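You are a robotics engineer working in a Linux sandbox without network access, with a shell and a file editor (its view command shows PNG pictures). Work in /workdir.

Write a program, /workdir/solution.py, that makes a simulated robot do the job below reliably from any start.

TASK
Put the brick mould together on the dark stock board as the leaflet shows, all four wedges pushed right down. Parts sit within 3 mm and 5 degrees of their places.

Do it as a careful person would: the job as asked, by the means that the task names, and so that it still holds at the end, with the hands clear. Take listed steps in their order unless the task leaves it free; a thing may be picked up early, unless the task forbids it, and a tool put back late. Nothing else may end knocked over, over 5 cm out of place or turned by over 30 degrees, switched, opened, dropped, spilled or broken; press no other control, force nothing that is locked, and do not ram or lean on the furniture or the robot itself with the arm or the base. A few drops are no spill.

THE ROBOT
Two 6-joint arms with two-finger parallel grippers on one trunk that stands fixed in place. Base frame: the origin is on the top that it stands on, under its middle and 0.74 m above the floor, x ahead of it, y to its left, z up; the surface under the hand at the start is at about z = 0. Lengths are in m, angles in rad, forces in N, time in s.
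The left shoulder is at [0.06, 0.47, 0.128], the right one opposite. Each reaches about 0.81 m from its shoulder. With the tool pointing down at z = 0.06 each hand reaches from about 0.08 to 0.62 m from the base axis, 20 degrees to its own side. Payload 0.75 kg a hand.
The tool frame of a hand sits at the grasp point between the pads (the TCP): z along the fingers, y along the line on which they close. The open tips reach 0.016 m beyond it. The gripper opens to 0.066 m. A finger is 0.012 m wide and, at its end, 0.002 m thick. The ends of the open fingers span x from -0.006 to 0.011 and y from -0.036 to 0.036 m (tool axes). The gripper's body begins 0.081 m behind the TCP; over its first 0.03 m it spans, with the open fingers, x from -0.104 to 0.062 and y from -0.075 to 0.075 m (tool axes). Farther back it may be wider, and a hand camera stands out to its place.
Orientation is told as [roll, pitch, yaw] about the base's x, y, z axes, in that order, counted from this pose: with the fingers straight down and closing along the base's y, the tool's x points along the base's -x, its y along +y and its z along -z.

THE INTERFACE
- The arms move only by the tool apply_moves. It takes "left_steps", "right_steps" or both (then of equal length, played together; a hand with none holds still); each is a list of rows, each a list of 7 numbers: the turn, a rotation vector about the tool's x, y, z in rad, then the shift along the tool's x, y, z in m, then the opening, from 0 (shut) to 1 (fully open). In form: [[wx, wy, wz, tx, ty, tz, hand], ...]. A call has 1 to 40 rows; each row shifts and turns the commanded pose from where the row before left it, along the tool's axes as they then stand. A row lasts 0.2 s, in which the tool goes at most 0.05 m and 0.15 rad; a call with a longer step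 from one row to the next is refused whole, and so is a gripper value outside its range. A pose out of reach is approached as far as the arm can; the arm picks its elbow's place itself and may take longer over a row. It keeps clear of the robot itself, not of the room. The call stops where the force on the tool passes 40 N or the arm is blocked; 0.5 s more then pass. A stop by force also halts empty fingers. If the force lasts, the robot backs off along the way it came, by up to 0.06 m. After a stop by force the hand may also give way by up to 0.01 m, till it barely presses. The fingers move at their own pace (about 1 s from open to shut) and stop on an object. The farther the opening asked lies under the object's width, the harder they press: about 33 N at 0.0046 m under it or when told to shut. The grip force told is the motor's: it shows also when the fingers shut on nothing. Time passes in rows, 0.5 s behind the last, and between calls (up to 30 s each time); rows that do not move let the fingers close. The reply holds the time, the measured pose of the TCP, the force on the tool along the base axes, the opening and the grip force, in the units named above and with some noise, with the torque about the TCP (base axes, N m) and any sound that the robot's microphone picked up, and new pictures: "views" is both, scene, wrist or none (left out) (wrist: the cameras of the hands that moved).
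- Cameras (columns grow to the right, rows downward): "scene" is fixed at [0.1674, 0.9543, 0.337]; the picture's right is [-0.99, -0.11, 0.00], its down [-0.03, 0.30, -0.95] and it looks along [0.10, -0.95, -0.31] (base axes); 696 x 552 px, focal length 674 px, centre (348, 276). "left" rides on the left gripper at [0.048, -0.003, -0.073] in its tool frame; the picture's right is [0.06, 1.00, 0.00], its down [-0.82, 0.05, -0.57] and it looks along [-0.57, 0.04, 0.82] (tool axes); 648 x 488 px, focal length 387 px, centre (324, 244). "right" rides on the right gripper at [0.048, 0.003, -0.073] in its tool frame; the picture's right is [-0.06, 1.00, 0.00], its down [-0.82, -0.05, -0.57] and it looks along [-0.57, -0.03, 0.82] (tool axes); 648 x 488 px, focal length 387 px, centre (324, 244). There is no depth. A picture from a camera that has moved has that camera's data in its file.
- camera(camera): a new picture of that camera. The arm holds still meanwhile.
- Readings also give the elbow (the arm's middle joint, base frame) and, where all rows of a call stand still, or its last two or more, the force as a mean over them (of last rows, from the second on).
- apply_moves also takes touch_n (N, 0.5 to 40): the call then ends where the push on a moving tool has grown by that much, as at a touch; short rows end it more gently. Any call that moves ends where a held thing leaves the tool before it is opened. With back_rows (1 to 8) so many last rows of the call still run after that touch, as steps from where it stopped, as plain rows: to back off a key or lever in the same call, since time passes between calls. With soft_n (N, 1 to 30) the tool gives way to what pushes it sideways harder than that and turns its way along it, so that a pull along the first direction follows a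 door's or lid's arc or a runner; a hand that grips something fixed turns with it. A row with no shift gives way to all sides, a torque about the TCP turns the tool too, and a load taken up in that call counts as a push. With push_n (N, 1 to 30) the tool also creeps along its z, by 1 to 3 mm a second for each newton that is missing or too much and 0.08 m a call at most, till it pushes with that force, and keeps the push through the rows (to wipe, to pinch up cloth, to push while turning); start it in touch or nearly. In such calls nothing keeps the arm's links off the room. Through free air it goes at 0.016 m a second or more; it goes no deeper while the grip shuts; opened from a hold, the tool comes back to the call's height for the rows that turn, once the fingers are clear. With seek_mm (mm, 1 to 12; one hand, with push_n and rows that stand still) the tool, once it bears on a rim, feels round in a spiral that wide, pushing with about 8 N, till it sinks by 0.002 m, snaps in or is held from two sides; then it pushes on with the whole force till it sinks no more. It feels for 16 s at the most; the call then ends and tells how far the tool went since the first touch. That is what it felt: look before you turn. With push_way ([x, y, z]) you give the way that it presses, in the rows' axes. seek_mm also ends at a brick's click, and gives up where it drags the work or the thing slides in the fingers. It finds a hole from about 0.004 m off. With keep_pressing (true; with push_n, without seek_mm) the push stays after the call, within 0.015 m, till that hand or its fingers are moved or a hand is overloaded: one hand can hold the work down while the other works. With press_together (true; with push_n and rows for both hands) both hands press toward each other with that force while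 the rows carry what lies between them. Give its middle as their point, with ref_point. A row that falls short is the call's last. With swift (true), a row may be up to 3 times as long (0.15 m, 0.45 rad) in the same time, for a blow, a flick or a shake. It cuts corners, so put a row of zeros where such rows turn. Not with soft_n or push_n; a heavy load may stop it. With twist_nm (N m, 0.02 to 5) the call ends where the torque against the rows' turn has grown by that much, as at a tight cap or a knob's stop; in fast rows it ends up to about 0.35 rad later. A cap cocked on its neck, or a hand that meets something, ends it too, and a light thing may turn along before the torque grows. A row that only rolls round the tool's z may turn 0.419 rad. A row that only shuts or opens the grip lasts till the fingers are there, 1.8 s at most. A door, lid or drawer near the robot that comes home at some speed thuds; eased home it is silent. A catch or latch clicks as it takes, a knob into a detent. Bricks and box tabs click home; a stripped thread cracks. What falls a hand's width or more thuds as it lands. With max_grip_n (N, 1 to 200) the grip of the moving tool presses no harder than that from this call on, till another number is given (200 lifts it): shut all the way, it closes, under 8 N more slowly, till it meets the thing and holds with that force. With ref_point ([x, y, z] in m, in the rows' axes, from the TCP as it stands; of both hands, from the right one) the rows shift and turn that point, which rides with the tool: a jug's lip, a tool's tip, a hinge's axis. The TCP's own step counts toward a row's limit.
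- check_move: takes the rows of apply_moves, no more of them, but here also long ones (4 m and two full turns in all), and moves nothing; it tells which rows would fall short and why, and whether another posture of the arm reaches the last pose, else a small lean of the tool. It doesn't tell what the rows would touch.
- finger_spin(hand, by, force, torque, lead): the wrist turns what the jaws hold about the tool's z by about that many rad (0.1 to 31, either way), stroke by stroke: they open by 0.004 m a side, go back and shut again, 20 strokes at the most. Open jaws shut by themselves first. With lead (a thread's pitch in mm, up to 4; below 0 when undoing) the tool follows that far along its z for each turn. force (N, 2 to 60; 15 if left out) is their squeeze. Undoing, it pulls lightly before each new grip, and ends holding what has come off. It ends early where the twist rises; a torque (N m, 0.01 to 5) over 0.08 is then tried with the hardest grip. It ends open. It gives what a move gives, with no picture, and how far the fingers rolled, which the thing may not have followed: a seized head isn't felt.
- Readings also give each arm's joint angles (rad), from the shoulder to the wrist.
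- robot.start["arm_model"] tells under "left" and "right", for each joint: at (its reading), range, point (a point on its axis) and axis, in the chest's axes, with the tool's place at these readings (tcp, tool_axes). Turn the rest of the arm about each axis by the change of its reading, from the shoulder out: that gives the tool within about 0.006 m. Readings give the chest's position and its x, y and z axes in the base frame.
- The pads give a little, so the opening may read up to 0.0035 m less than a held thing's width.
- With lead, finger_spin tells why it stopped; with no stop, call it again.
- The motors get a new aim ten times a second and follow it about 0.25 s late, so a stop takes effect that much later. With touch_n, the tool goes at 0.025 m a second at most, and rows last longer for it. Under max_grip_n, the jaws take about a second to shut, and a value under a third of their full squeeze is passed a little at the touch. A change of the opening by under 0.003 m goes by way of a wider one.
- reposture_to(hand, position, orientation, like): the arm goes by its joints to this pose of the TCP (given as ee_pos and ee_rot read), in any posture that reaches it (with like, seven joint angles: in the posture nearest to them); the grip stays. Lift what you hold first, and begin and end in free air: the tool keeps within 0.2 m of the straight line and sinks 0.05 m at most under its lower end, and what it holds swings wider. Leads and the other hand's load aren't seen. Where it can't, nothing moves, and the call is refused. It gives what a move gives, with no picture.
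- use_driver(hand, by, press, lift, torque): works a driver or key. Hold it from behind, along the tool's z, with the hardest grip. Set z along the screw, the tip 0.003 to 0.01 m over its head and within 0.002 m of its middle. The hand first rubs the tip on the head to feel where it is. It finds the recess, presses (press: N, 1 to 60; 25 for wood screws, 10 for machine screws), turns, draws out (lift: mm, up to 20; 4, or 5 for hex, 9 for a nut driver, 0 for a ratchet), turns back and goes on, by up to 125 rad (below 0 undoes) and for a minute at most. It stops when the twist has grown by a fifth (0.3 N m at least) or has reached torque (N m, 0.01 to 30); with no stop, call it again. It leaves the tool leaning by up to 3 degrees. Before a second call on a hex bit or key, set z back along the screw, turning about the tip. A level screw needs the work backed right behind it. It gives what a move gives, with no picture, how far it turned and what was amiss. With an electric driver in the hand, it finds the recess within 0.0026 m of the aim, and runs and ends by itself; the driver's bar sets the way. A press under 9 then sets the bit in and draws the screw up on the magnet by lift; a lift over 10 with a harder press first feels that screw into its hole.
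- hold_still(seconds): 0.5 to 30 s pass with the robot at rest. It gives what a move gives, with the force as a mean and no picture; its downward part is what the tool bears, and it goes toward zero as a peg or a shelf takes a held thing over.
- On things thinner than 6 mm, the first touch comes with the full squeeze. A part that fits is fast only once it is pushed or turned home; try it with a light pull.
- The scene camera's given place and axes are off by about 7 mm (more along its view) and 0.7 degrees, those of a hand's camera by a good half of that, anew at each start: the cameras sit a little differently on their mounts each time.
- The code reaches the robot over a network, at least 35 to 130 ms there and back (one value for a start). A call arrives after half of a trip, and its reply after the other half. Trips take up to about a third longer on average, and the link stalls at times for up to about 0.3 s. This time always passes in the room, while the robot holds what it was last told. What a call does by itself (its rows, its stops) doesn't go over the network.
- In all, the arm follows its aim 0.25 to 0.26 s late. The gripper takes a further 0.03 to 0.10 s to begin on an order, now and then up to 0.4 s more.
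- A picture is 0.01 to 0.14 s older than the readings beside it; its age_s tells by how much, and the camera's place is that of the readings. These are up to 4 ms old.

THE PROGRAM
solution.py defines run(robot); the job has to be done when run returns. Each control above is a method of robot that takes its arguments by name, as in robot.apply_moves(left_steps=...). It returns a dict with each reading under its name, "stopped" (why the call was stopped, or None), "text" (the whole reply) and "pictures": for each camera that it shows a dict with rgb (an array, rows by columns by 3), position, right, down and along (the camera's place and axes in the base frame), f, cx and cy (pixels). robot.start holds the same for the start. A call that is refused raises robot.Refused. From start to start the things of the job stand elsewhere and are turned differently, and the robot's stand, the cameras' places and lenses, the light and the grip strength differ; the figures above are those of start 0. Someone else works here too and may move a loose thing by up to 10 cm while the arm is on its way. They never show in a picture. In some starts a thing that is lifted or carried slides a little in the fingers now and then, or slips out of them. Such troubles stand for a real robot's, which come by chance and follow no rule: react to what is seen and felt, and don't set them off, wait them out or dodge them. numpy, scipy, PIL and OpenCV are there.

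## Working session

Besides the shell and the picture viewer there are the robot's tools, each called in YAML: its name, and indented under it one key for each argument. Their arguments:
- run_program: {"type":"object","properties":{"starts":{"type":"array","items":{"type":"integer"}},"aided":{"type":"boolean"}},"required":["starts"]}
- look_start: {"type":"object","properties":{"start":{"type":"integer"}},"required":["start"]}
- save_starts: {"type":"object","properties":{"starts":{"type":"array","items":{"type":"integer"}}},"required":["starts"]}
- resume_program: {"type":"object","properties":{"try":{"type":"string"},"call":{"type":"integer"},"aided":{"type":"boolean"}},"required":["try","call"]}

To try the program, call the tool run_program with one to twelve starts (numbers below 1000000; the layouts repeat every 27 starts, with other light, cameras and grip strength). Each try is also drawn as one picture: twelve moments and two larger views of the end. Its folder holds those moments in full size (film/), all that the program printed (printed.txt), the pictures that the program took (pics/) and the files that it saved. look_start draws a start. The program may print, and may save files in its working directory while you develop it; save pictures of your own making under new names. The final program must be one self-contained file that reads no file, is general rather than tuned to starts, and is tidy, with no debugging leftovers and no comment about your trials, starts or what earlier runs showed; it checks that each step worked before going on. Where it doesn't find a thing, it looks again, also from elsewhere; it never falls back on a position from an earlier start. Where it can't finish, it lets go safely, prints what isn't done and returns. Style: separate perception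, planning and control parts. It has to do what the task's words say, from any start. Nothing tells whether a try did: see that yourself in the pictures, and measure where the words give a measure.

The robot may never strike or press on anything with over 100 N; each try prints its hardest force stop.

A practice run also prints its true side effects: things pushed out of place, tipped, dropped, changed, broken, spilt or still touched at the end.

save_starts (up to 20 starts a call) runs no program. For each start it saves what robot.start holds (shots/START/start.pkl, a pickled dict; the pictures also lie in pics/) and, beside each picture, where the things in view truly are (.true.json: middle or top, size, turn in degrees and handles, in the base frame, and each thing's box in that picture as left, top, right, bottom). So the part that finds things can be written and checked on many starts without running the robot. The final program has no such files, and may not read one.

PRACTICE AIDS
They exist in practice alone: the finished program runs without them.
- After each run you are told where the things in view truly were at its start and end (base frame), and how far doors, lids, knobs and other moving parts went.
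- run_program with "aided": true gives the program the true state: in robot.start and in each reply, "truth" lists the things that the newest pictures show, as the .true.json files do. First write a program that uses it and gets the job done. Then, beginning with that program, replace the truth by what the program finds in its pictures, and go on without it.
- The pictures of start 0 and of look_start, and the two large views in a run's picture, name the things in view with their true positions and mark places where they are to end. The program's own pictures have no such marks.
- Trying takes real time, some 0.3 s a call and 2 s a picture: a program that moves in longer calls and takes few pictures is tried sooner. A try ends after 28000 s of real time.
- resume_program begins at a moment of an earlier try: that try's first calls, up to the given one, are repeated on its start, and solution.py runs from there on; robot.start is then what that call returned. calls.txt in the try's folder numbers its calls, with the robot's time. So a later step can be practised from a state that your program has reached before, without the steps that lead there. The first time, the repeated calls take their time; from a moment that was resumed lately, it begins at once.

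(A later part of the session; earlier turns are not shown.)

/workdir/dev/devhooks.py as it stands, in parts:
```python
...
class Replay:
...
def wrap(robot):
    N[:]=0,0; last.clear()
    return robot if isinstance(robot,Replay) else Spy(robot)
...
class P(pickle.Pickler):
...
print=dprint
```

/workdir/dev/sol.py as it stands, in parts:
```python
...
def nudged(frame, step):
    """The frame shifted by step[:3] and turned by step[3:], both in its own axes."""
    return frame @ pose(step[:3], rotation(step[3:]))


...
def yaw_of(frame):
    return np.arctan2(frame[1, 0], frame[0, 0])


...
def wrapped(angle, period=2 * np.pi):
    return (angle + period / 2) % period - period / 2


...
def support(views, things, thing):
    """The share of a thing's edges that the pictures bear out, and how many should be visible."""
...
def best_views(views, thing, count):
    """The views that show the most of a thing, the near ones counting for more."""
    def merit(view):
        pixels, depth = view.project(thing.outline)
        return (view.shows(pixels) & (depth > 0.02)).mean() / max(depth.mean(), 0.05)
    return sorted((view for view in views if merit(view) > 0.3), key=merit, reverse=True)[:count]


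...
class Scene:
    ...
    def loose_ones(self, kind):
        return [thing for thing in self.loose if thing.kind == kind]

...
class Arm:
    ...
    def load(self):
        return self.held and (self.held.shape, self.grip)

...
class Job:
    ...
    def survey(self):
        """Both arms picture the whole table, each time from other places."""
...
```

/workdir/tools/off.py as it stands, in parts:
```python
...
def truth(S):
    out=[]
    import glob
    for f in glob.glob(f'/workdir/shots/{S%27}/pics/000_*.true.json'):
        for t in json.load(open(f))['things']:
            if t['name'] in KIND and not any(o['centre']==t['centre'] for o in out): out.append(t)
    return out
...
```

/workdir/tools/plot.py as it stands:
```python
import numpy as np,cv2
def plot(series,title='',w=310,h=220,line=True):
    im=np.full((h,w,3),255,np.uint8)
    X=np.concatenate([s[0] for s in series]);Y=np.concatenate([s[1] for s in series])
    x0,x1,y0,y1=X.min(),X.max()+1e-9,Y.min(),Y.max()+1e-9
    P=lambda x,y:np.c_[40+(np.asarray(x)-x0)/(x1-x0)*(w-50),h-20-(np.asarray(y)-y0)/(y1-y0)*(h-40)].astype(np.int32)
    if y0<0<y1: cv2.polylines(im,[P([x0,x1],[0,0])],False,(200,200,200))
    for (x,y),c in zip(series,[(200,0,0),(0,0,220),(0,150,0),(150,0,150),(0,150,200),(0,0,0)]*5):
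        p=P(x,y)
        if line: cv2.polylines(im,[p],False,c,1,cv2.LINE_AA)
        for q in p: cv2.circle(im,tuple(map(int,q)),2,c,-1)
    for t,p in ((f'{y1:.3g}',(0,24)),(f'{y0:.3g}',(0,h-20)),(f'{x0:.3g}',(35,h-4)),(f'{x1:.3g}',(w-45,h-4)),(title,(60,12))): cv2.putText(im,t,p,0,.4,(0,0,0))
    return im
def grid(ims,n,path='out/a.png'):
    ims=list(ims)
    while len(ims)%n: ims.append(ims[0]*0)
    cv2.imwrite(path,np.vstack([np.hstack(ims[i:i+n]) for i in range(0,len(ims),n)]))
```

```bash
cd /workdir; cat src/m4_plan.py; cat tools/tr.py tools/m.py tools/stats.py tools/off.py dev/rec.py
```

```text
# ======================================================================================
# Planning: clearance, routes, grips, and what to move where
# ======================================================================================

BONE_RADIUS = 0.06
LOOKING_DISTANCE = 0.08
EASY, AWKWARD = 4, 6
cost_of = operator.itemgetter(0)


def clearance(scene, arm, postures, gap, obstacles, load=None):
    """The least distance of the arm, its hand and its load (a shape and a grip) from the obstacles."""
    tools = [arm.calibration.tool(q) for q in postures]
    bodies = [(hand_shape(round(gap / MM)), tools)]
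    if load:
        bodies.append((load[0], [tool @ load[1] for tool in tools]))
    spikes = np.vstack([thing.corners for thing in obstacles])
    bones = [arm.linkage.bones(q) for q in postures]
    every_bone = np.vstack(bones)
    gaps = [scene.room(every_bone) - BONE_RADIUS]
    gaps += [thing.distance(every_bone, 2 * BONE_RADIUS) - BONE_RADIUS
             for thing in obstacles if thing.kind != "foot"]
    for shape, frames in bodies:
        points = np.vstack([moved(frame, shape.outline) for frame in frames])
        gaps += [points[:, 2].min(), scene.room(points), *(thing.distance(points) for thing in obstacles),
                 shape.distance(np.vstack([moved(inverse(frame), spikes) for frame in frames]))]
    if load:
        own = np.vstack([moved(inverse(frame), points[:7]) for frame, points in zip(bodies[1][1], bones)])
        gaps.append(load[0].distance(own, 2 * BONE_RADIUS) - BONE_RADIUS)
    return min(gaps)


def joint_path(arm, corners, stride):
    """Postures along straight lines in joint space, starting and ending gently.

    From one to the next the tool goes about a stride at most, or turns by three times as much.
    """
    fine = np.vstack([corners[:1]] + [np.linspace(a, b, 7)[1:] for a, b in zip(corners, corners[1:])])
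    tools = [arm.linkage.tool(q) for q in fine]
    steps = np.array([difference(a, b) for a, b in zip(tools, tools[1:])])
    lengths = np.maximum(np.linalg.norm(steps[:, :3], axis=1), np.linalg.norm(steps[:, 3:], axis=1) / 3.3)
    marks = np.r_[0, np.cumsum(np.maximum(lengths, np.abs(np.diff(fine, axis=0)).max(1) / 5) + 1e-9)]
    count = int(marks[-1] / stride) + 4
    paces = np.minimum(np.minimum(np.arange(count) + 0.7, np.arange(count)[::-1] + 0.5) / 3, 1)
    stops = np.cumsum(paces) / paces.sum() * marks[-1]
    return list(np.array([np.interp(stops, marks, joint) for joint in fine.T]).T)


def level_turn(linkage, start, goal, share):
    """The tool's axes part of the way between two postures, turning so that a load stays level."""
    first, last = linkage.tool(start), linkage.tool(goal)
    rough = goal[0] - start[0] - goal[5] + start[5]
    turn = rough + wrapped(np.arctan2(*last[1::-1, 1]) - np.arctan2(*first[1::-1, 1]) - rough)
    return (flat_pose(0, 0, 0, share * turn) @ blend(first, flat_pose(0, 0, 0, -turn) @ last, share))[:3, :3]


def detour(linkage, start, goal, shift, turning, level):
    """The corners of a way whose middle is shifted, and which turns between two shares of its length."""
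    corners = [start]
    for share, bulge in ((0.12, 0.8), (0.3, 1), (0.5, 1), (0.7, 1), (0.88, 0.8)):
        turned = np.interp(share, turning, (0, 1))
        tool = linkage.tool(start + (goal - start) * np.r_[[share] * 5, turned])
        axes = level_turn(linkage, start, goal, turned) if level else tool[:3, :3]
        corners.append(linkage.joints(pose(tool[:3, 3] + bulge * shift, axes)))
    return np.array(corners + [goal])


def plan_route(scene, arm, start, goal, gap, obstacles, load=None):
    """The corners of a way through joint space that keeps clear of the obstacles, or None."""
    ends = clearance(scene, arm, [start, goal], gap, obstacles, load)
    wanted, chance = min(0.022, ends - 2 * MM), np.random.default_rng(0)
    best, tried = (np.clip(ends - 4 * MM, 0, 6 * MM), None), 0
    for attempt in range(400):
        boldness = min(attempt / 60, 1)
        shift = np.r_[chance.normal(size=2) * 0.07 * boldness, chance.random() * 0.14 * boldness ** 0.4]
        turning = (0, 1) + chance.random(2) * (0.45, -0.45) * boldness
        corners = detour(arm.linkage, start, goal, shift, turning, level=load and (attempt < 30 or attempt % 3))
        if min(map(arm.linkage.slack, corners[1:-1])) > 0 and np.abs(np.diff(corners, axis=0)).max() < np.pi:
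            free = clearance(scene, arm, joint_path(arm, corners, 0.025), gap, obstacles, load)
            best, tried = max(best, (free, corners), key=lambda option: option[0]), tried + 1
            if best[1] is not None and best[0] >= wanted - max(0, tried - 25) * 0.3 * MM or tried > 90:
                break
    return best[1]


def reachable_above(arm, height):
    """The pose straight above the tool that is nearest this height and within reach."""
    tools = [raised(arm.tool, rise) for rise in np.linspace(height - arm.tool[2, 3], 0, 8)]
    return next((tool for tool in tools if arm.linkage.slack(arm.calibration.joints(tool)) > -0.03), arm.tool)


def room_below(scene, thing):
    """How far a thing can sink before it meets the table or another thing."""
    drops = np.arange(0, thing.outline[:, 2].min(), 2 * MM)
    return next((drop for drop in drops if any(other.distance(thing.outline - UP * drop) < 0
                                               for other in scene.without(thing))), max(drops, default=0))


@functools.cache
def grips(kind):
    """The ways to hold a part: its pose in the tool's axes, and by how much the hand leans."""
    part, options = PARTS[kind], []
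    for lean in np.radians([k for k in range(-80, 81, 5) if k % 10 == 0 or 20 < abs(k) < 50]):
        for turn in np.arange(0, 2 * np.pi, np.pi / max(2, part.symmetry) * 2):
            height = part.grip_height + 3 * MM * abs(np.sin(lean)) * (kind == "frog")
            grip = pose(PAD) @ inverse(tool_pose((0, 0, height), pitch=lean, yaw=turn))
            outline = moved(grip, SHAPES[kind].outline)
            if hand_shape(FULL_GAP / MM).solid_distances(outline)[:, -len(BODY_HULLS):].min() > 4 * MM:
                options.append((grip, abs(lean)))
    return options


def holds(arms, kind):
    """Each arm and grip for a kind of part, as (cost, arm, grip), the likeliest first."""
    return sorted(((4 * lean ** 2 + sum(failed is grip for failed in arm.failed_grips), arm, grip)
                   for grip, lean in grips(kind) for arm in arms), key=cost_of)


def between_pads(measured, planned):
    """A grip as the closing pads leave it: of its departure from the plan, the part in their plane."""
    slip = difference(pose(PAD), measured @ inverse(planned) @ pose(PAD))
    return nudged(pose(PAD), slip * (1, 0, 1, 0, 1, 0)) @ pose(-PAD) @ planned


def visit_cost(scene, arm, tool, height, gap, obstacles):
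    """How awkward a tool pose is, with the ways straight up and straight back; inf if impossible."""
    tools = ([raised(tool, rise) for rise in (0, 7 * MM, height / 2, height)]
             + [backed(tool, LOOKING_DISTANCE * share) for share in (0.5, 1)])
    postures = [arm.calibration.joints(each) for each in tools]
    slack = min(map(arm.linkage.slack, postures))
    if slack < 0.03 or np.ptp([q[5] for q in postures]) > 1:
        return np.inf
    around = clearance(scene, arm, postures[1:], gap, obstacles)
    if around < 2 * MM or clearance(scene, arm, postures[:1], gap, obstacles) < 0.5 * MM:
        return np.inf
    stretch = max(0, 0.65 - min(q[2] for q in postures))
    return 0.25 / slack + (stretch / 0.08) ** 2 + (max(0, 9 * MM - around) / (2 * MM)) ** 2


def lift_height(thing):
    return max(0.105 - thing.outline[:, 2].min(), 0.04)


def pick_cost(scene, arm, thing, grip, obstacles):
    return visit_cost(scene, arm, thing.pose @ inverse(grip), lift_height(thing),
                      PARTS[thing.kind].opening, obstacles)


def turned_seats(kind, seat):
    symmetry = PARTS[kind].symmetry
    return [nudged(seat, (0, 0, 0, 0, 0, 2 * np.pi * k / symmetry)) for k in range(symmetry)]


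def nearest_seat(kind, seat, frame):
    return min(turned_seats(kind, seat), key=lambda turned: abs(wrapped(yaw_of(turned) - yaw_of(frame))))


def best_seat(scene, arm, place, grip, obstacles, roll=0):
    """The cost and the pose of the easiest way round to put a part in, coming from this tool roll."""
    part, options = PARTS[place[0]], []
    for seat in turned_seats(place[0], scene.seat(place)):
        tool = seat @ inverse(grip)
        turn = abs(arm.calibration.joints(tool)[5] - roll)
        options.append((0.05 * turn ** 2 + visit_cost(scene, arm, tool, part.hover, part.width + 0.014, obstacles),
                        seat))
    return min(options, key=cost_of)


def height_over(thing, seat):
    return thing.pose[2, 3] - seat[2, 3]


def sideways_miss(thing, seat):
    """How far the lower corners of a part are from lying over their places."""
    lower = thing.shape.corners[thing.shape.corners[:, 2] < 5 * MM]
    return np.linalg.norm((moved(thing.pose, lower) - moved(seat, lower))[:, :2], axis=1).max()


# The place is one of the mould's, or None if the thing is only to be set down at the goal.
Transfer = collections.namedtuple("Transfer", "cost arm thing grip goal place")
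NO_TRANSFER = Transfer(np.inf, None, None, None, None, None)


def best_transfers(scene, arms, thing, obstacles):
    """For each free place, the easiest way to take the thing there."""
    places = scene.free_places(thing.kind)
    best = [NO_TRANSFER] * len(places)
    for cost, arm, grip in holds(arms, thing.kind):
        if cost + 0.5 < max(transfer.cost for transfer in best):
            cost += pick_cost(scene, arm, thing, grip, obstacles)
            roll = arm.calibration.joints(thing.pose @ inverse(grip))[5]
            for k, place in enumerate(places):
                if cost < best[k].cost:
                    extra, seat = best_seat(scene, arm, place, grip, obstacles, roll)
                    if cost + extra < best[k].cost:
                        best[k] = Transfer(cost + extra, arm, thing, grip, seat, place)
    return best


def roundabout_cost(scene, arms, thing, place):
    """A guess at the cost of a transfer with a fresh grip on the way; it grows with the reach."""
    nearest = min(arms, key=lambda arm: np.linalg.norm(arm.linkage.shoulder - thing.centre))
    return 40 * np.linalg.norm(scene.design(place)[:3, 3] - nearest.linkage.shoulder)


def plan_transfer(scene, arms, kind, *ignored):
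    """The easiest transfer once the loose parts of a kind are shared out among the free places."""
    things, places = scene.loose_ones(kind), scene.free_places(kind)
    if not things:
        return NO_TRANSFER
    table = [best_transfers(scene, arms, thing, scene.without(thing, *ignored)) for thing in things]
    costs = [[min(transfer.cost, roundabout_cost(scene, arms, thing, place)) for transfer, place in zip(row, places)]
             for row, thing in zip(table, things)]
    return min((table[row][column] for row, column in zip(*linear_sum_assignment(costs))), key=cost_of)


def distance_from_mould(scene, thing):
    return min(Thing(kind, scene.design((kind, number))).distance(thing.outline, 0.2)
               for kind, part in PARTS.items() for number in range(part.count))


def easy_to_take(scene, thing, options, obstacles):
    """The cost of the first of these holds that can take the thing without being awkward, or inf."""
    totals = (cost + pick_cost(scene, arm, thing, grip, obstacles) for cost, arm, grip in options if cost < AWKWARD)
    return next((total for total in totals if total < AWKWARD), np.inf)


def in_the_way(scene, arms, thing):
    """Whether a part lies where the mould is to stand, or where the mould will shut it in."""
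    distance, later = distance_from_mould(scene, thing), scene.foreseen(thing.kind)
    return distance < 0.012 or distance < 0.12 and easy_to_take(
        later, thing, holds(arms, thing.kind), later.without(thing)) == np.inf


def free_spots(scene, thing):
    """Poses in which a thing could rest on the table, well clear of all else, the nearest first.

    The middle of the table is kept free for as long as a side may have to change hands there.
    """
    rest, others = nearest_rest(thing), scene.without(thing)
    reserved = 0.26 * bool(thing.kind != "side" and scene.free_places("side"))
    grid = [np.array((x, y)) for x in np.arange(0.15, 0.56, 0.04) for y in np.arange(-0.6, 0.61, 0.04)
            if abs(y) >= reserved]
    for x, y in sorted(grid, key=lambda spot: np.linalg.norm(spot - thing.centre[:2])):
        if min(other.distance(np.array([(x, y, 0.01)])) for other in others) > 0.05:
            for yaw in np.radians(np.arange(0, 360, 30)):
                spot = Thing(thing.kind, flat_pose(x, y, 0, yaw) @ rest)
                if min(other.distance(spot.outline) for other in others) > 0.04:
                    yield spot


def plan_set_down(scene, arm, thing, grip, onward=None):
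    """The cost and the pose of a spot to set a thing down on, where an onward hold can take it."""
    later, roll = scene.foreseen(thing.kind), arm.calibration.joints(thing.pose @ inverse(grip))[5]

    def cost_at(spot):
        cost = (pick_cost(scene, arm, spot, grip, scene.without(thing))
                + 0.05 * (arm.calibration.joints(spot.pose @ inverse(grip))[5] - roll) ** 2)
        if onward is None or cost == np.inf:
            return cost
        return cost + easy_to_take(later, spot, onward, later.without(thing))

    options = ((cost_at(spot), spot.pose) for spot in free_spots(scene, thing))
    feasible = (option for option in options if cost_of(option) < np.inf)
    return min(itertools.islice(feasible, 12), key=cost_of, default=(np.inf, None))


def plan_relay(scene, arms, thing):
    """A transfer to a spot on the table from which the thing can be taken to a free place."""
    later = scene.foreseen(thing.kind)
    onward = sorted(((cost + min(cost_of(best_seat(later, arm, place, grip, later.without(*later.loose)))
                                 for place in later.free_places(thing.kind)), arm, grip)
                     for cost, arm, grip in holds(arms, thing.kind) if cost < AWKWARD), key=cost_of)
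    takes = [(pick_cost(scene, arm, thing, grip, scene.without(thing))
              + cost / 4 + 3 * (np.pi - tilt_of(thing.pose @ inverse(grip))) ** 2, arm, grip)
             for cost, arm, grip in holds(arms, thing.kind)]
    for cost, arm, grip in sorted((take for take in takes if cost_of(take) < np.inf), key=cost_of)[:4]:
        extra, spot = plan_set_down(scene, arm, thing, grip, onward)
        if extra < np.inf:
            return Transfer(cost + extra, arm, thing, grip, spot, None)
    return NO_TRANSFER


def candidate_transfers(scene, arms, kind):
    """What might be moved next: what is in the way, a part of this kind, or what hinders that."""
    others = [thing for thing in scene.loose if thing.kind in PARTS and thing.kind != kind]
    yield from (plan_relay(scene, arms, thing) for thing in others if in_the_way(scene, arms, thing))
    direct = plan_transfer(scene, arms, kind)
    if direct.cost > EASY:
        relays = (plan_relay(scene, arms, thing) for thing in scene.loose_ones(kind))
        yield from (relay for relay in relays if relay.cost + 1 < direct.cost)
    yield direct
    yield from (plan_relay(scene, arms, thing) for thing in others if plan_transfer(scene, arms, kind, thing).arm)


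def can_carry(scene, transfer):
    _, arm, thing, grip, goal, _ = transfer
    part = PARTS[thing.kind]
    ends = [arm.calibration.joints(raised(frame @ inverse(grip), height))
            for frame, height in ((thing.pose, lift_height(thing)), (goal, part.hover))]
    return plan_route(scene, arm, *ends, part.width, scene.without(thing), (thing.shape, grip)) is not None


def plan_next(scene, arms, kind):
    """The next transfer. A grip with which the thing cannot be carried is counted as failed."""
    for _ in range(8):
        transfer = next((each for each in candidate_transfers(scene, arms, kind) if each.arm), NO_TRANSFER)
        if not transfer.arm or can_carry(scene, transfer):
            break
        print("   cannot carry", transfer.arm.hand, transfer.cost)  #DEV
        transfer.arm.failed_grips += [transfer.grip] * 3
    return transfer
"""tr.py RUN first last kinds : dev log between calls, with truth"""
import sys,re; sys.path.insert(0,'/workdir/dev')
from rec import load
import numpy as np
d='/workdir/runs/'+sys.argv[1]; a,b=int(sys.argv[2]),int(sys.argv[3]); kinds=sys.argv[4].split(',')
L=[x for x in load(d) if x[0]!='note']; n=0
for line in open(d+'/dev.txt'):
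    m=re.search(r'#(\d+)|call (\d+)',line)
    if m: n=int(m.group(1) or m.group(2))
    if a<=n<=b:
        line=re.sub(r' slop \[[^]]*\]','',line.rstrip()); line=re.sub(r' +',' ',line)
        if line.startswith((' align',' cand',' grasp')) and len(sys.argv)<6: continue
        if m and m.group(1): line+='  T '+' '.join(f"{t['name'].split()[-1][0]}({t['centre'][0]*1e3:.0f},{t['centre'][1]*1e3:.0f},{t['centre'][2]*1e3:.0f},{t['yaw']:.0f},t{t['tilt']})" for t in L[n][2].get('truth',[]) if t['name'].split()[-1] in kinds and abs(t['centre'][0]-.36)<.15 and (t['centre'][2]>.055 or len(sys.argv)>5))
        print(line[:230])
import sys,glob,cv2,numpy as np
# m.py RUNPREFIX start:call ...   montage of overlays
ims=[]
for a in sys.argv[2:]:
    s,n=a.split(':'); f=sorted(glob.glob(f'/workdir/runs/{sys.argv[1]}_start{s}/v{int(n):03d}_*.jpg'))[0]
    im=cv2.resize(cv2.imread(f),(520,392),interpolation=cv2.INTER_AREA); cv2.putText(im,s,(5,20),0,.6,(255,255,255),2); ims.append(im)
c=3 if len(ims)>4 or len(ims)==3 else 2
ims+=[ims[0]*0]*(-len(ims)%c)
cv2.imwrite('/workdir/out/a.png',np.vstack([np.hstack(ims[i:i+c]) for i in range(0,len(ims),c)]))
import re,glob,sys,collections
C=collections.defaultdict(list)
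for d in sorted(sum((glob.glob(f'/workdir/runs/{p}_*') for p in sys.argv[1:]),[])):
    txt=open(d+'/dev.txt').read()
    for blk in re.split(r'\n(?=(?:frog|side|end|yoke|wedge) (?:left|right) from)',txt)[1:]:
        kind=blk.split()[0]; n=blk.count('align 0')
        if "to ('" in blk.split('\n')[0]:
            C[kind].append((d.split('start')[1],n,blk.count('wiggled'),'Setback' in blk))
for k,v in C.items():
    print(k,len(v),'retries',[(s,n) for s,n,w,b in v if n>1],'wiggled',sum(w>0 for s,n,w,b in v),'setbacks',[s for s,n,w,b in v if b])
import sys,time,pickle,json; sys.path.insert(0,'/workdir/dev'); sys.path.insert(0,'/workdir/tools')
from sol import *
from rec import load
from plot import grid,plot
np.set_printoptions(precision=3,suppress=True,linewidth=170)
KIND={'frog block':('frog',0),'mould side':('side',180),'mould end':('end',90),'steel yoke':('yoke',90),'wedge':('wedge',0),'wedge holder':('holder',0),'leaflet':('leaflet',0)}
def truth(S):
    out=[]
    import glob
    for f in glob.glob(f'/workdir/shots/{S%27}/pics/000_*.true.json'):
        for t in json.load(open(f))['things']:
            if t['name'] in KIND and not any(o['centre']==t['centre'] for o in out): out.append(t)
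    return out
def survey_log(d,n=7):
    L=load(d); st=L[0][2]; shots={h:[] for h in HANDS}; last=None
    for name,k,r in L[1:]:
        if name=='apply_moves': last=r
        if name=='camera' and not last['stopped']:
            h=k['camera']
            if len(shots[h])<n: shots[h].append((r['pictures'][h],last))
    views=[]; cal={}
    for h in HANDS:
        link=Linkage(st['arm_model'][h],np.array(st['chest position'])); P=[p for p,r in shots[h]]
        nom=read_mount(st,h); c=cal[h]=Calibration(link,find_mount(P,shots[h][0][1][h+'_finger_gap'],nom)); c.colour_cast=colour_cast(P); c.nom=nom
        for p,r in shots[h]:
            v=View(p,c,link.joints(read_tool(r,h)),r[h+'_finger_gap']); v.hand=h; views.append(v)
    return st,cal,views
def draw(v,things,sc=1,wanted=None):
    im=np.clip(v.rgb[:,:,::-1]*np.where(v.hidden[...,None],.6,1),0,255).astype(np.uint8)
    im=cv2.resize(im,None,fx=sc,fy=sc,interpolation=cv2.INTER_CUBIC if sc>1 else cv2.INTER_AREA).copy()
    if things:
        e=Edges(v,things,wanted or things); off,w=e.search(3)
        for u,o,ww in zip(e.pixels,off,w):
            cv2.circle(im,tuple(((u+.5)*sc*4-2).round().astype(int)),3,(0,255,0) if ww>.1 and abs(o)<1 else (0,255,255) if ww>.1 else (255,0,255),-1,cv2.LINE_AA,2)
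    return im
LOGS=[f'/workdir/runs/010_start{s}' for s in (0,2,10,14,16,20,24,7,21,5,3,9)]
def compare(things,S,off=0):
    T=truth(S); out=[]
    for t in T:
        kind,dy=KIND[t['name']]
        if kind=='leaflet': dy=90
        c=[x for x in things if x.kind==kind]
        if not c: out.append(f'{kind}:MISSING'); continue
        x=min(c,key=lambda x:np.linalg.norm(x.centre-t['centre'])); d=(x.centre-t['centre'])*1e3-off
        per={'side':360,'wedge':90}.get(kind,180); e=np.degrees(wrapped(yaw_of(x.pose)-np.radians(t['yaw']+dy),np.radians(per)))
        bad=np.linalg.norm(d)>5 or abs(e)>(8 if kind=='wedge' else 3) or abs(np.degrees(tilt_of(x.pose))-t['tilt'])>5
        if bad: out.append(f"{kind}{t['centre']}:{d.round(0)} {e:.0f}deg tilt {np.degrees(tilt_of(x.pose)):.0f}/{t['tilt']}")
    return out
import pickle,time
class Recorder:
    def __init__(s,robot):
        s._r=robot; s.start=robot.start; s.Refused=robot.Refused; s._f=open('log.pkl','wb'); s._put(('start',{},robot.start))
    def _put(s,x): pickle.dump(x,s._f); s._f.flush()
    def note(s,tag,x): s._put(('note',tag,x))
    def __getattr__(s,n):
        def call(**k):
            r=getattr(s._r,n)(**k); s._put((n,k,r)); return r
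        return call
def load(path):
    out=[]
    with open(path if path.endswith('.pkl') else path+'/log.pkl','rb') as f:
        while True:
            try: out.append(pickle.load(f))
            except (EOFError,pickle.UnpicklingError): return out
```

View /workdir/start0/pics/000_scene.png

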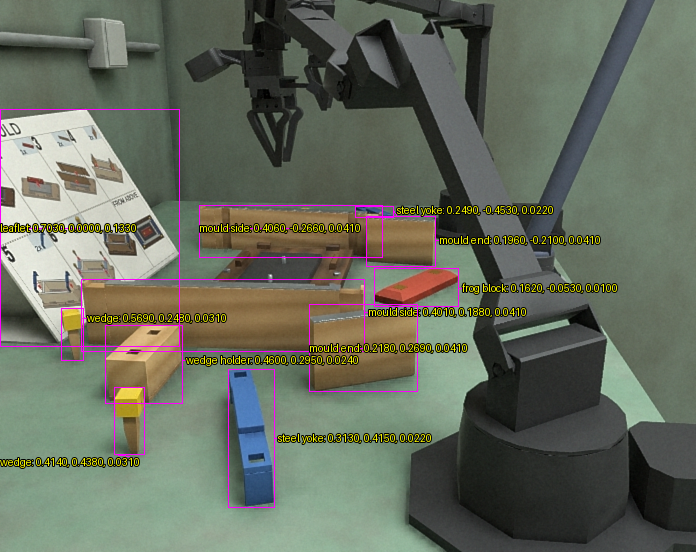

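```bash
cd /workdir; export OMP_NUM_THREADS=1 OPENBLAS_NUM_THREADS=1; python3 tools/tr.py 021_start75 0 125 side x | cut -c1-200; ls runs/021_start75 | head -60
```

```text
board [ 0.376 -0.127] [np.float64(0.77), np.float64(0.83)]
 cand side 0.36 [ 0.35 -0.36 0. ]
 cand wedge 0.40 [ 0.525 -0.405 0. ]
 cand wedge 0.58 [ 0.54 -0.45 0. ]
survey 30 call 8 cpu 24 {} leaflet [array([ 0.676, -0.171])] board [ 0.373 -0.128]
 side(0.347,-0.356,0.041) end(0.200,0.168,0.041) end(0.210,-0.431,0.041) holder(0.454,-0.453,0.024) holder(0.454,0.197,0.024) yoke(0.228,0.338,0.021) yoke(0.309,-0.619,0.021) frog(0.112,-0.141,0.010) 
frog right from [ 0.112 -0.141 0.01 ] to ('frog', 0) lean 0 cost 0.9 t 30 call 8 cpu 27
 sight #10 0.96 moved [-0.5 -0. 0. -0.1 0. 1.6]  T s(366,94,41,3,t0) s(354,-358,41,-179,t0)
 sight #12 0.96 moved [-0.1 0.5 -0. -0.2 -0. -0.7]  T s(366,94,41,3,t0) s(354,-358,41,-179,t0)
 grasp miss [-0.1 -0.6 0.1 -3. -2.8 -1.4]
 held #18 0.97 moved [ 0.2 0. -0.5 2.1 -4.1 -0.5] grip [-0.2 -0. -0.4 2.6 5.2 0.1]  T s(366,94,41,3,t0) s(354,-358,41,-179,t0)
 held #20 0.97 moved [-0.4 0.2 1.8 -1.2 3.7 1.4] grip [-0.1 0. 0.2 -1.5 -2.2 1.2]  T s(366,94,41,3,t0) s(354,-358,41,-179,t0)
 held #22 0.97 moved [-0.3 0. 0.2 0.5 1.8 1.8] grip [-0. 0. 0.1 -1. -1.9 -0.4]  T s(366,94,41,3,t0) s(354,-358,41,-179,t0)
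 align 0 miss 0.5 dz 0.5
 lower 4 at 3.4 miss 0.6 [2. 1.5 2.2]
 lower -4 at 0.3 miss 0.6 [ 0.1 2.4 15.6]
 placed #29 0.98 moved [-0.6 0.1 1.6 -6.6 -2.2 -6.9]  T s(366,94,41,3,t0) s(354,-358,41,-179,t0)
side right from [ 0.347 -0.356 0.041] to ('side', 0) lean 10 cost 1.1 t 94 call 29 cpu 29
 sight #31 0.98 moved [-0.5 0.3 0. -0. 0. -1.1]  T s(366,94,41,3,t0) s(354,-358,41,-179,t0)
 sight #33 0.96 moved [-0.1 -0.2 -0. -0. -0.1 0.1]  T s(366,94,41,3,t0) s(354,-358,41,-179,t0)
 grasp miss [ 0. 1.5 -1.1 -7.4 -2.7 -1. ]
 held #39 0.73 moved [-0.2 0.6 -1.4 2. -7. -2. ] grip [-0.2 0. -1.2 2.2 8.2 -1.9]  T s(366,94,41,3,t0) s(352,-357,142,-179,t1)
 held #41 0.89 moved [-0.5 0.1 1.3 2.8 -2.9 3.9] grip [0.4 0. 0.6 1.5 5.4 2.9]  T s(366,94,41,3,t0) s(444,-132,117,-90,t1)
 held #43 0.86 moved [ 0.3 0.1 0.4 -1.6 -2.1 -0.5] grip [ 0. 0. 0.1 0.2 3.2 -0.2]  T s(366,94,41,3,t0) s(444,-129,86,-90,t1)
 align 0 miss 1.9 dz -0.9
 align 1 miss 1.9 dz -1.7
 align 2 miss 1.9 dz -3.8
 align 3 miss 2.2 dz 3.2
 lower 5 at 7.4 miss 0.7 [ 1.7 2.1 -0.3]
 lower -4 at -0.3 miss 0.7 [1. 0.7 4.8]
 placed #53 0.94 moved [-2.3 -0.3 2.2 2.5 7.1 -1. ]  T s(366,94,41,3,t0) s(444,-129,61,-90,t0)
side left from [0.359 0.097 0.041] to ('side', 1) lean 30 cost 4.9 t 152 call 53 cpu 35
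 sight #56 0.82 moved [ 0.7 -2. -0. 0. -0.1 0.5]  T s(366,94,41,3,t0) s(444,-129,61,-90,t0)
 sight #58 0.99 moved [-0.3 -0. -0. 0. -0.2 -0.5]  T s(366,94,41,3,t0) s(444,-129,61,-90,t0)
 grasp miss [ 1.1 -0. 0.5 0.4 -3.5 0.8]
 held #64 0.92 moved [-0.3 0.2 -0.6 4.4 7.1 -5.2] grip [ 0.3 -0.1 -0.5 -0.7 4.9 -3.4]  T s(365,95,140,4,t1) s(444,-129,61,-90,t0)
 held #68 0.95 moved [ -0.1 1.4 0.1 -1.4 -14.4 4.5] grip [ -0. 0. 0. -0.3 -12.1 3.2]  T s(318,-128,114,-90,t0) s(444,-129,61,-90,t0)
 held #70 0.90 moved [ 0. -0.2 1.1 -2.5 0.6 -0.1] grip [-0.2 0. 0.4 2.2 2.3 0.6]  T s(316,-130,84,-90,t0) s(444,-129,61,-90,t0)
 align 0 miss 1.8 dz -5.2
 align 1 miss 1.9 dz 2.7
 align 2 miss 0.8 dz 3.7
 lower 5 at 4.4 miss 1.1 [ 1.4 -2.9 5.8]
 lower -4 at 4.3 miss 1.0 [ 1.3 3.3 13.1]
 wiggled at 0.2 miss 1.3 [ 9.1 -16.3 -0.3]
 placed #80 0.76 moved [-0.2 0.1 0.7 -2.6 7.7 -3.5]  T s(316,-130,61,-90,t0) s(444,-129,61,-90,t0)
end right from [ 0.21 -0.431 0.041] to ('end', 1) lean 20 cost 1.9 t 235 call 80 cpu 40
 sight #83 0.98 moved [-0.3 0.3 0. -0. 0. -0.8]  T s(316,-130,61,-90,t0) s(444,-129,61,-90,t0)
 sight #85 0.98 moved [ 0.4 -0.3 -0. 0. -0. 2.8]  T s(316,-130,61,-90,t0) s(444,-129,61,-90,t0)
 grasp miss [ 0.4 -0.6 -0.3 1.5 -3.4 -1.7]
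 held #91 0.93 moved [ 1.3 0.4 -0.5 -7. -20.6 -5.3] grip [ 0.4 -0.1 -1.1 -4.6 22.1 -5.6]  T s(316,-130,61,-90,t0) s(444,-129,61,-90,t0)
 held #93 0.95 moved [-2.3 -0.6 -0.5 1.2 33.5 1.4] grip [ -0.3 0. 0.7 -0.1 -34.6 1. ]  T s(316,-130,61,-90,t0) s(444,-129,61,-90,t0)
 held #95 0.96 moved [ 0.3 0.1 -0.2 0.6 -2.9 0.5] grip [-0. 0. 0. 0.2 2.7 0. ]  T s(316,-130,61,-90,t0) s(444,-129,61,-90,t0)
 align 0 miss 1.3 dz -0.4
 align 1 miss 1.4 dz -0.8
 align 2 miss 1.8 dz 0.5
 align 3 miss 0.7 dz -1.3
 lower 75 at 75.8 miss 0.1 [5.9 2.1 7. ]
 held #101 0.88 moved [ -7.9 -0.2 0.5 2.6 114.8 -0.5] grip [ -0.4 0.1 -0.1 3.8 -114.8 0. ]  T s(313,-130,62,-90,t6) s(444,-129,61,-90,t0)
 held #103 0.92 moved [-0.2 0.1 -0. 0.9 2.1 0.2] grip [-0. 0. 0.1 0.5 -1.9 -0.2]  T s(316,-130,61,-90,t0) s(444,-129,61,-90,t0)
 align 0 miss 1.6 dz 1.5
 align 1 miss 1.3 dz -1.6
 align 2 miss 0.6 dz 2.0
 lower 75 at 77.8 miss 1.1 [4.3 0.7 8.7]
 lower 72 at 74.8 miss 1.3 [3.6 2.2 7.2]
 held #109 0.94 moved [ -7.4 -0.1 1.5 -2.4 125.1 -0.8] grip [ 0.3 0. 0.7 -2. -125.6 -0.7]  T s(314,-130,62,-90,t4) s(444,-129,61,-90,t0)
 held #111 0.89 moved [ 0.1 0. -0.5 -0.5 9.3 0.5] grip [ 0.6 0. -0.2 0. -8.6 -0.8]  T s(316,-130,61,-90,t0) s(444,-129,61,-90,t0)
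 align 0 miss 0.9 dz -1.3
 align 1 miss 1.2 dz 0.6
 align 2 miss 1.6 dz 0.2
 align 3 miss 0.8 dz 0.5
 lower 75 at 78.2 miss 2.3 [2.4 2. 8.3]
 lower 72 at 75.1 miss 2.0 [3.3 0.4 8.6]
 held #118 0.93 moved [ -7.5 -0.1 1. -0.8 131.7 -2.3] grip [ 0.6 0. 0.5 0.5 -131.3 -2.4]  T s(314,-130,62,-90,t4) s(444,-129,61,-90,t0)
 held #120 0.79 moved [-1.8 0. 0. 0.1 21.2 0.8] grip [ -0.7 -0. -0.1 -0.8 -21. 1.4]  T s(316,-130,61,-90,t0) s(444,-129,61,-90,t0)
 align 0 miss 0.3 dz -0.3
 lower 75 at 79.5 miss 2.7 [2.6 1.2 8.1]
 lower 72 at 75.7 miss 2.3 [1. 0.3 6.7]
 held #124 0.83 moved [ -6.2 -0.1 1.1 -1.3 124. 3.1] grip [ 1.6 0. 0.5 -0.9 -124.2 2. ]  T s(314,-130,62,-90,t4) s(444,-129,61,-90,t0)
Setback: the end will not go in
calls.txt
ck000.pkl
ck008.pkl
ck020.pkl
ck029.pkl
ck041.pkl
ck053.pkl
ck068.pkl
ck080.pkl
ck093.pkl
ck135.pkl
ck147.pkl
ck187.pkl
ck199.pkl
ck244.pkl
ck256.pkl
ck296.pkl
ck308.pkl
dev.txt
film
film.png
log.pkl
pics
printed.txt
solution.py
v008_survey.jpg
v010_sight.jpg
v012_sight.jpg
v018_held.jpg
v020_held.jpg
v022_held.jpg
v029_placed.jpg
v031_sight.jpg
v033_sight.jpg
v039_held.jpg
v041_held.jpg
v043_held.jpg
v053_placed.jpg
v056_sight.jpg
v058_sight.jpg
v064_held.jpg
v068_held.jpg
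v070_held.jpg
v080_placed.jpg
v083_sight.jpg
v085_sight.jpg
v091_held.jpg
v093_held.jpg
v095_held.jpg
v101_held.jpg
v103_held.jpg
v109_held.jpg
v111_held.jpg
v118_held.jpg
v120_held.jpg
v124_held.jpg
v126_held.jpg
v135_sight.jpg
v137_sight.jpg
v139_sight.jpg
```

```bash
cd /workdir; export OMP_NUM_THREADS=1 OPENBLAS_NUM_THREADS=1; python3 tools/m.py 021 75:56 75:58 75:64 75:68 75:70 75:80
```

```text
(no output)
```

View /workdir/out/a.png

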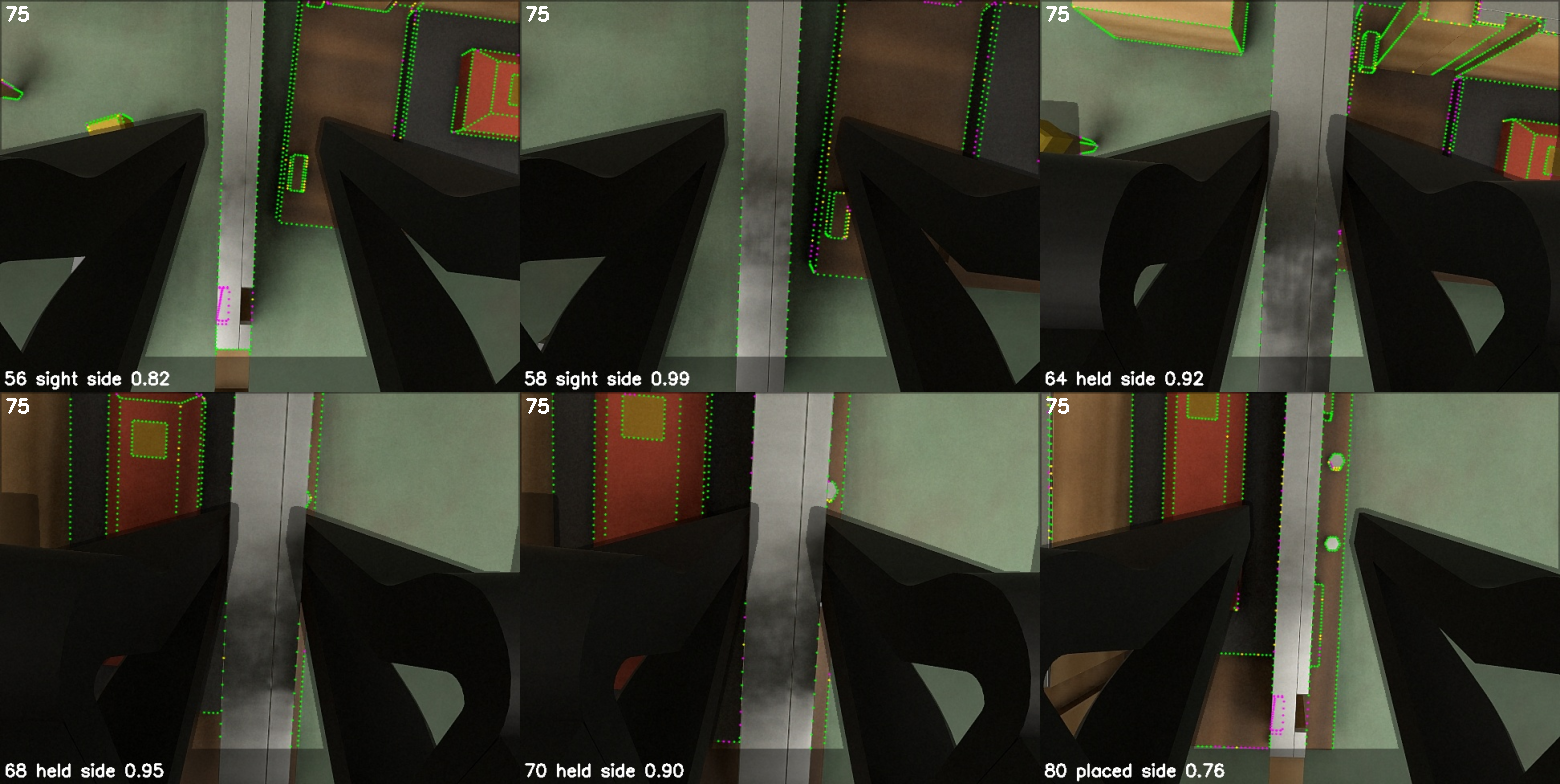

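```bash
cd /workdir; cat tools/replay.py; cat tools/ed.py; cat tools/build.py; ls runs | tr '\n' ' '; du -sh runs; df -h /workdir | tail -1
```

```text
import sys,os; sys.path.insert(0,'/workdir/dev')
import sol,devhooks as DEV
from rec import load
DEV.LOUD=True; DEV.OUT='/workdir/out/replay'; os.makedirs(DEV.OUT,exist_ok=True); os.system('rm -f /workdir/out/replay/*')
sol.run(DEV.Replay(load(sys.argv[1])))
def sub(path,*pairs):
    path='/workdir/src/'+path
    import glob; path=glob.glob(path+'*')[0]; s=open(path).read()
    for a,b in zip(pairs[::2],pairs[1::2]):
        assert a in s,(path,a); s=s.replace(a,b)
    open(path,'w').write(s)
def cut(path,a,b,new):
    import glob; path=glob.glob('/workdir/src/'+path+'*')[0]
    s=open(path).read(); i=s.index(a); j=s.index(b,i) if b else len(s); open(path,'w').write(s[:i]+new+s[j:])
import glob,sys,re
src='\n\n'.join(open(f).read().rstrip('\n')+'\n' for f in sorted(glob.glob('/workdir/src/m*.py')))
open('/workdir/dev/sol.py','w').write(src+'\n\nimport devhooks as DEV\n')
final=''.join(l for l in src.splitlines(True) if not l.rstrip().endswith('#DEV'))
open('/workdir/dev/final.py','w').write(final)
if 'final' in sys.argv: open('/workdir/solution.py','w').write(final)
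if 'dev' in sys.argv: open('/workdir/solution.py','w').write(src+'\n\nimport sys; sys.path.insert(0,"/workdir/dev"); import devhooks as DEV; DEV.S=sys.modules.get(__name__) or type("M",(),{})(); DEV.G=globals(); print=DEV.dprint\n')
print(final.count('\n'),'lines')
002_start1 004_start4 005_start4 006_start4 007_start4 008_start4 009_start0 009_start1 009_start2 009_start3 010_start0 010_start10 010_start14 010_start16 010_start2 010_start20 010_start21 010_start24 010_start3 010_start5 010_start7 010_start9 011_start12 011_start15 012_start18 012_start22 013_start1 014_start1 015_start1 016_start1 016_start28 017_start28 018_start1 019_start27 019_start29 019_start35 019_start37 019_start41 019_start43 019_start47 019_start48 020_start42 020_start43 020_start44 020_start46 020_start53 020_start56 020_start64 020_start75 021_start30 021_start32 021_start34 021_start38 021_start46 021_start56 021_start74 021_start75 4.8G	runs
/dev/vda        252G  8.3G   73G  11% /
```

```bash
cd /workdir; export OMP_NUM_THREADS=1 OPENBLAS_NUM_THREADS=1; mkdir -p out/sv; cat > tools/cache_survey.py <<'E'
"""replays the first survey of each run and caches (job, views)"""
import sys,os,glob,pickle; sys.path.insert(0,'/workdir/dev')
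import sol,devhooks as DEV
from rec import load
DEV.LOUD=False; DEV.OUT='/workdir/out/replay'; DEV.DRAW=False
class Stop(Exception): pass
for d in sys.argv[1:]:
    def surveyed(job,views):
        for v in views: v.__dict__.pop('colour_maps',None); v.rgb=v.rgb.astype('uint8')
        with open('/workdir/out/sv/'+os.path.basename(d)+'.pkl','wb') as f: DEV.P(f).dump((job,views))
        raise Stop
    DEV.surveyed=surveyed
    try: sol.Job(DEV.wrap(DEV.Replay(load(d)))).survey()
    except Stop: pass
    except BaseException as e: print(d,repr(e))
E
(python3 tools/cache_survey.py runs/019_* runs/020_start4* &  python3 tools/cache_survey.py runs/021_* runs/020_start[5-7]*; wait); ls out/sv
cat > tools/t_turn.py <<'E'
import sys,glob,pickle; sys.path.insert(0,'/workdir/tools')
from off import *
import devhooks as DEV
for f in sorted(glob.glob('/workdir/out/sv/*.pkl')):
    job,views=pickle.load(open(f,'rb')); sc=job.scene
    for v in views: v.rgb=v.rgb.astype(np.float32)
    S=int(f.split('start')[1][:-4]); T=[t for t in truth(S) if t['name']=='mould side']; out=[]
    for th in sc.loose_ones('side'):
        t=min(T,key=lambda t:np.linalg.norm(th.centre-t['centre']))
        ok=abs(wrapped(yaw_of(th.pose)-np.radians(t['yaw']+180)))<1
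        r=[]; p=th.pose
        for turn in (0,np.pi):
            th.pose=nudged(p,(0,0,0,0,0,turn)); r.append(support(best_views(views,th,6),sc.things,th))
        th.pose=p
        out.append(f"{'ok ' if ok else 'BAD'} {r[0][0]:.2f}/{r[1][0]:.2f} n {r[0][1]:.0f}/{r[1][1]:.0f}")
    print(f[-15:-4],out)
E
python3 tools/t_turn.py
```

```text
board [0.382 0.071] [np.float64(0.83), np.float64(0.7)]
   cand end 0.15 [ 0.45 -0.27  0.  ]
   cand end 0.18 [0.45  0.415 0.   ]
board [ 0.334 -0.024] [np.float64(0.79), np.float64(0.7)]
   cand leaflet 0.53 [ 0.62 -0.03  0.  ]
   cand side 0.35 [ 0.29 -0.26  0.  ]
   cand end 0.46 [ 0.21  -0.355  0.   ]
   cand yoke 0.53 [ 0.335 -0.4    0.   ]
   cand wedge 0.57 [ 0.28 -0.44  0.  ]
   cand wedge 0.42 [ 0.525 -0.365  0.   ]
board [ 0.386 -0.131] [np.float64(0.79), np.float64(0.78)]
   cand side 0.44 [ 0.27  -0.365  0.   ]
board [0.38  0.117] [np.float64(0.87), np.float64(0.73)]
   cand wedge 0.57 [ 0.38 -0.26  0.  ]
board [0.385 0.069] [np.float64(0.8), np.float64(0.71)]
   cand leaflet 0.59 [0.69 0.11 0.  ]
board [ 0.333 -0.023] [np.float64(0.85), np.float64(0.73)]
   cand leaflet 0.58 [ 0.65 -0.1   0.  ]
   cand side 0.38 [ 0.36  -0.265  0.   ]
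   cand end 0.47 [ 0.245 -0.34   0.   ]
   cand wedge 0.52 [ 0.35 -0.37  0.  ]
board [0.334 0.125] [np.float64(0.78), np.float64(0.66)]
   cand end 0.34 [ 0.195 -0.1    0.   ]
   cand holder 0.52 [ 0.45 -0.21  0.  ]
   cand yoke 0.32 [ 0.245 -0.29   0.   ]
   cand wedge 0.60 [0.6  0.49 0.  ]
   cand wedge 0.26 [ 0.495 -0.33   0.   ]
   cand wedge 0.36 [ 0.296 -0.347  0.003]
board [ 0.376 -0.127] [np.float64(0.77), np.float64(0.83)]
   cand side 0.36 [ 0.35 -0.36  0.  ]
   cand wedge 0.40 [ 0.525 -0.405  0.   ]
   cand wedge 0.58 [ 0.54 -0.45  0.  ]
board [ 0.383 -0.025] [np.float64(0.84), np.float64(0.72)]
   cand leaflet 0.48 [ 0.68 -0.03  0.  ]
   cand side 0.32 [ 0.365 -0.275  0.   ]
   cand end 0.55 [0.245 0.28  0.   ]
   cand end 0.46 [ 0.22 -0.33  0.  ]
   cand yoke 0.53 [0.425 0.445 0.   ]
   cand yoke 0.54 [ 0.275 -0.455  0.   ]
   cand wedge 0.57 [ 0.365 -0.35   0.   ]
   cand wedge 0.52 [ 0.47 -0.46  0.  ]
board [ 0.333 -0.023] [np.float64(0.86), np.float64(0.74)]
   cand leaflet 0.56 [ 0.65 -0.1   0.  ]
   cand side 0.39 [ 0.36  -0.265  0.   ]
   cand end 0.44 [ 0.245 -0.34   0.   ]
   cand wedge 0.52 [ 0.35 -0.37  0.  ]
board [0.376 0.07 ] [np.float64(0.85), np.float64(0.71)]
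board [ 0.376 -0.127] [np.float64(0.77), np.float64(0.83)]
   cand side 0.36 [ 0.35 -0.36  0.  ]
   cand wedge 0.40 [ 0.525 -0.405  0.   ]
   cand wedge 0.59 [ 0.54 -0.45  0.  ]
board [ 0.379 -0.028] [np.float64(0.82), np.float64(0.71)]
   cand yoke 0.59 [0.31 0.42 0.  ]
   cand wedge 0.57 [0.41 0.44 0.  ]
board [ 0.333 -0.024] [np.float64(0.84), np.float64(0.76)]
   cand leaflet 0.58 [ 0.65 -0.06  0.  ]
   cand side 0.40 [ 0.355 -0.265  0.   ]
   cand end 0.44 [ 0.24 -0.34  0.  ]
   cand wedge 0.58 [ 0.35 -0.37  0.  ]
board [0.383 0.017] [np.float64(0.85), np.float64(0.81)]
   cand end 0.60 [0.26 0.33 0.  ]
   cand end 0.19 [ 0.45  -0.305  0.   ]
   cand end 0.13 [0.45 0.34 0.  ]
board [0.376 0.07 ] [np.float64(0.86), np.float64(0.71)]
board [ 0.327 -0.029] [np.float64(0.9), np.float64(0.74)]
   cand wedge 0.53 [ 0.24 -0.37  0.  ]
   cand wedge 0.60 [ 0.54 -0.32  0.  ]
board [ 0.383 -0.128] [np.float64(0.82), np.float64(0.86)]
   cand wedge 0.55 [0.515 0.16  0.   ]
board [0.334 0.125] [np.float64(0.74), np.float64(0.66)]
   cand leaflet 0.59 [0.64 0.02 0.  ]
   cand end 0.11 [0.405 0.46  0.   ]
   cand end 0.28 [ 0.295 -0.16   0.   ]
   cand holder 0.50 [ 0.45 -0.21  0.  ]
   cand yoke 0.33 [ 0.245 -0.29   0.   ]
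   cand wedge 0.50 [0.605 0.49  0.   ]
   cand wedge 0.22 [ 0.495 -0.33   0.   ]
   cand wedge 0.30 [ 0.296 -0.352  0.003]
   cand wedge 0.11 [ 0.461 -0.343  0.003]
   cand wedge 0.05 [0.506 0.407 0.003]
   cand wedge 0.05 [ 0.502 -0.072  0.003]
   cand wedge 0.06 [ 0.132 -0.061  0.003]
   cand wedge 0.08 [ 0.35 -0.35  0.  ]
   cand wedge 0.04 [0.41 0.42 0.  ]
   cand wedge 0.03 [0.566 0.472 0.003]
   cand wedge 0.01 [ 0.457 -0.129  0.003]
   cand wedge 0.01 [0.41 0.48 0.  ]
board [ 0.374 -0.129] [np.float64(0.75), np.float64(0.82)]
board [0.385 0.021] [np.float64(0.86), np.float64(0.74)]
board [ 0.383 -0.129] [np.float64(0.82), np.float64(0.87)]
   cand wedge 0.55 [0.515 0.16  0.   ]
board [ 0.388 -0.024] [np.float64(0.85), np.float64(0.73)]
   cand leaflet 0.60 [ 0.7  -0.11  0.  ]
   cand side 0.27 [ 0.395 -0.27   0.   ]
   cand end 0.15 [ 0.46  -0.375  0.   ]
   cand end 0.10 [0.455 0.32  0.   ]
   cand yoke 0.52 [ 0.44  -0.485  0.   ]
   cand wedge 0.58 [ 0.38 -0.37  0.  ]
   cand wedge 0.49 [ 0.525 -0.36   0.   ]
   cand wedge 0.52 [0.33  0.455 0.   ]
board [0.384 0.069] [np.float64(0.8), np.float64(0.71)]
   cand leaflet 0.59 [0.71 0.07 0.  ]
019_start27.pkl
019_start29.pkl
019_start35.pkl
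019_start37.pkl
019_start41.pkl
019_start43.pkl
019_start47.pkl
019_start48.pkl
020_start42.pkl
020_start43.pkl
020_start44.pkl
020_start46.pkl
020_start53.pkl
020_start56.pkl
020_start64.pkl
020_start75.pkl
021_start30.pkl
021_start32.pkl
021_start34.pkl
021_start38.pkl
021_start46.pkl
021_start56.pkl
021_start74.pkl
021_start75.pkl
019_start27 ['ok  0.93/0.82 n 841/842', 'ok  0.96/0.84 n 1006/1022']
019_start29 ['ok  0.86/0.85 n 892/880', 'ok  0.95/0.83 n 993/1004']
019_start35 ['ok  0.92/0.82 n 969/964', 'ok  0.93/0.83 n 890/909']
019_start37 ['ok  0.96/0.84 n 1119/1140', 'ok  0.95/0.83 n 891/905']
019_start41 ['ok  0.96/0.86 n 863/865', 'ok  0.91/0.83 n 985/985']
019_start43 ['ok  0.92/0.83 n 1182/1175', 'ok  0.96/0.87 n 854/855']
019_start47 ['ok  0.95/0.84 n 1231/1245', 'ok  0.65/0.63 n 826/828']
019_start48 ['ok  0.92/0.77 n 1232/1216', 'ok  0.96/0.84 n 845/848']
020_start42 ['ok  0.93/0.80 n 777/779', 'ok  0.96/0.84 n 946/956']
020_start43 ['ok  0.91/0.82 n 1174/1167', 'ok  0.97/0.87 n 865/867']
020_start44 ['ok  0.96/0.86 n 927/916', 'ok  0.88/0.81 n 918/923']
020_start46 ['ok  0.94/0.83 n 1029/1036', 'ok  0.95/0.86 n 1051/1062']
020_start53 ['ok  0.91/0.81 n 1001/1025', 'ok  0.96/0.85 n 968/972']
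020_start56 ['ok  0.94/0.85 n 804/792', 'ok  0.85/0.75 n 1051/1092']
020_start64 ['ok  0.96/0.84 n 1118/1141', 'ok  0.93/0.82 n 819/830']
020_start75 ['ok  0.90/0.80 n 1270/1285', 'ok  0.96/0.85 n 762/764']
021_start30 ['ok  0.86/0.76 n 865/860', 'ok  0.96/0.84 n 1138/1158']
021_start32 ['ok  0.81/0.72 n 976/979', 'ok  0.86/0.78 n 990/1002']
021_start34 ['ok  0.89/0.79 n 1062/1066', 'ok  0.96/0.86 n 845/841']
021_start38 ['ok  0.95/0.85 n 882/876', 'ok  0.96/0.85 n 1197/1215']
021_start46 ['ok  0.94/0.83 n 1012/1023', 'ok  0.95/0.85 n 1051/1068']
021_start56 ['ok  0.94/0.85 n 808/797', 'ok  0.86/0.76 n 1034/1046']
021_start74 ['ok  0.97/0.87 n 1216/1227', 'ok  0.95/0.83 n 896/893']
021_start75 ['ok  0.91/0.80 n 1267/1282', 'BAD 0.85/0.95 n 769/767']
```

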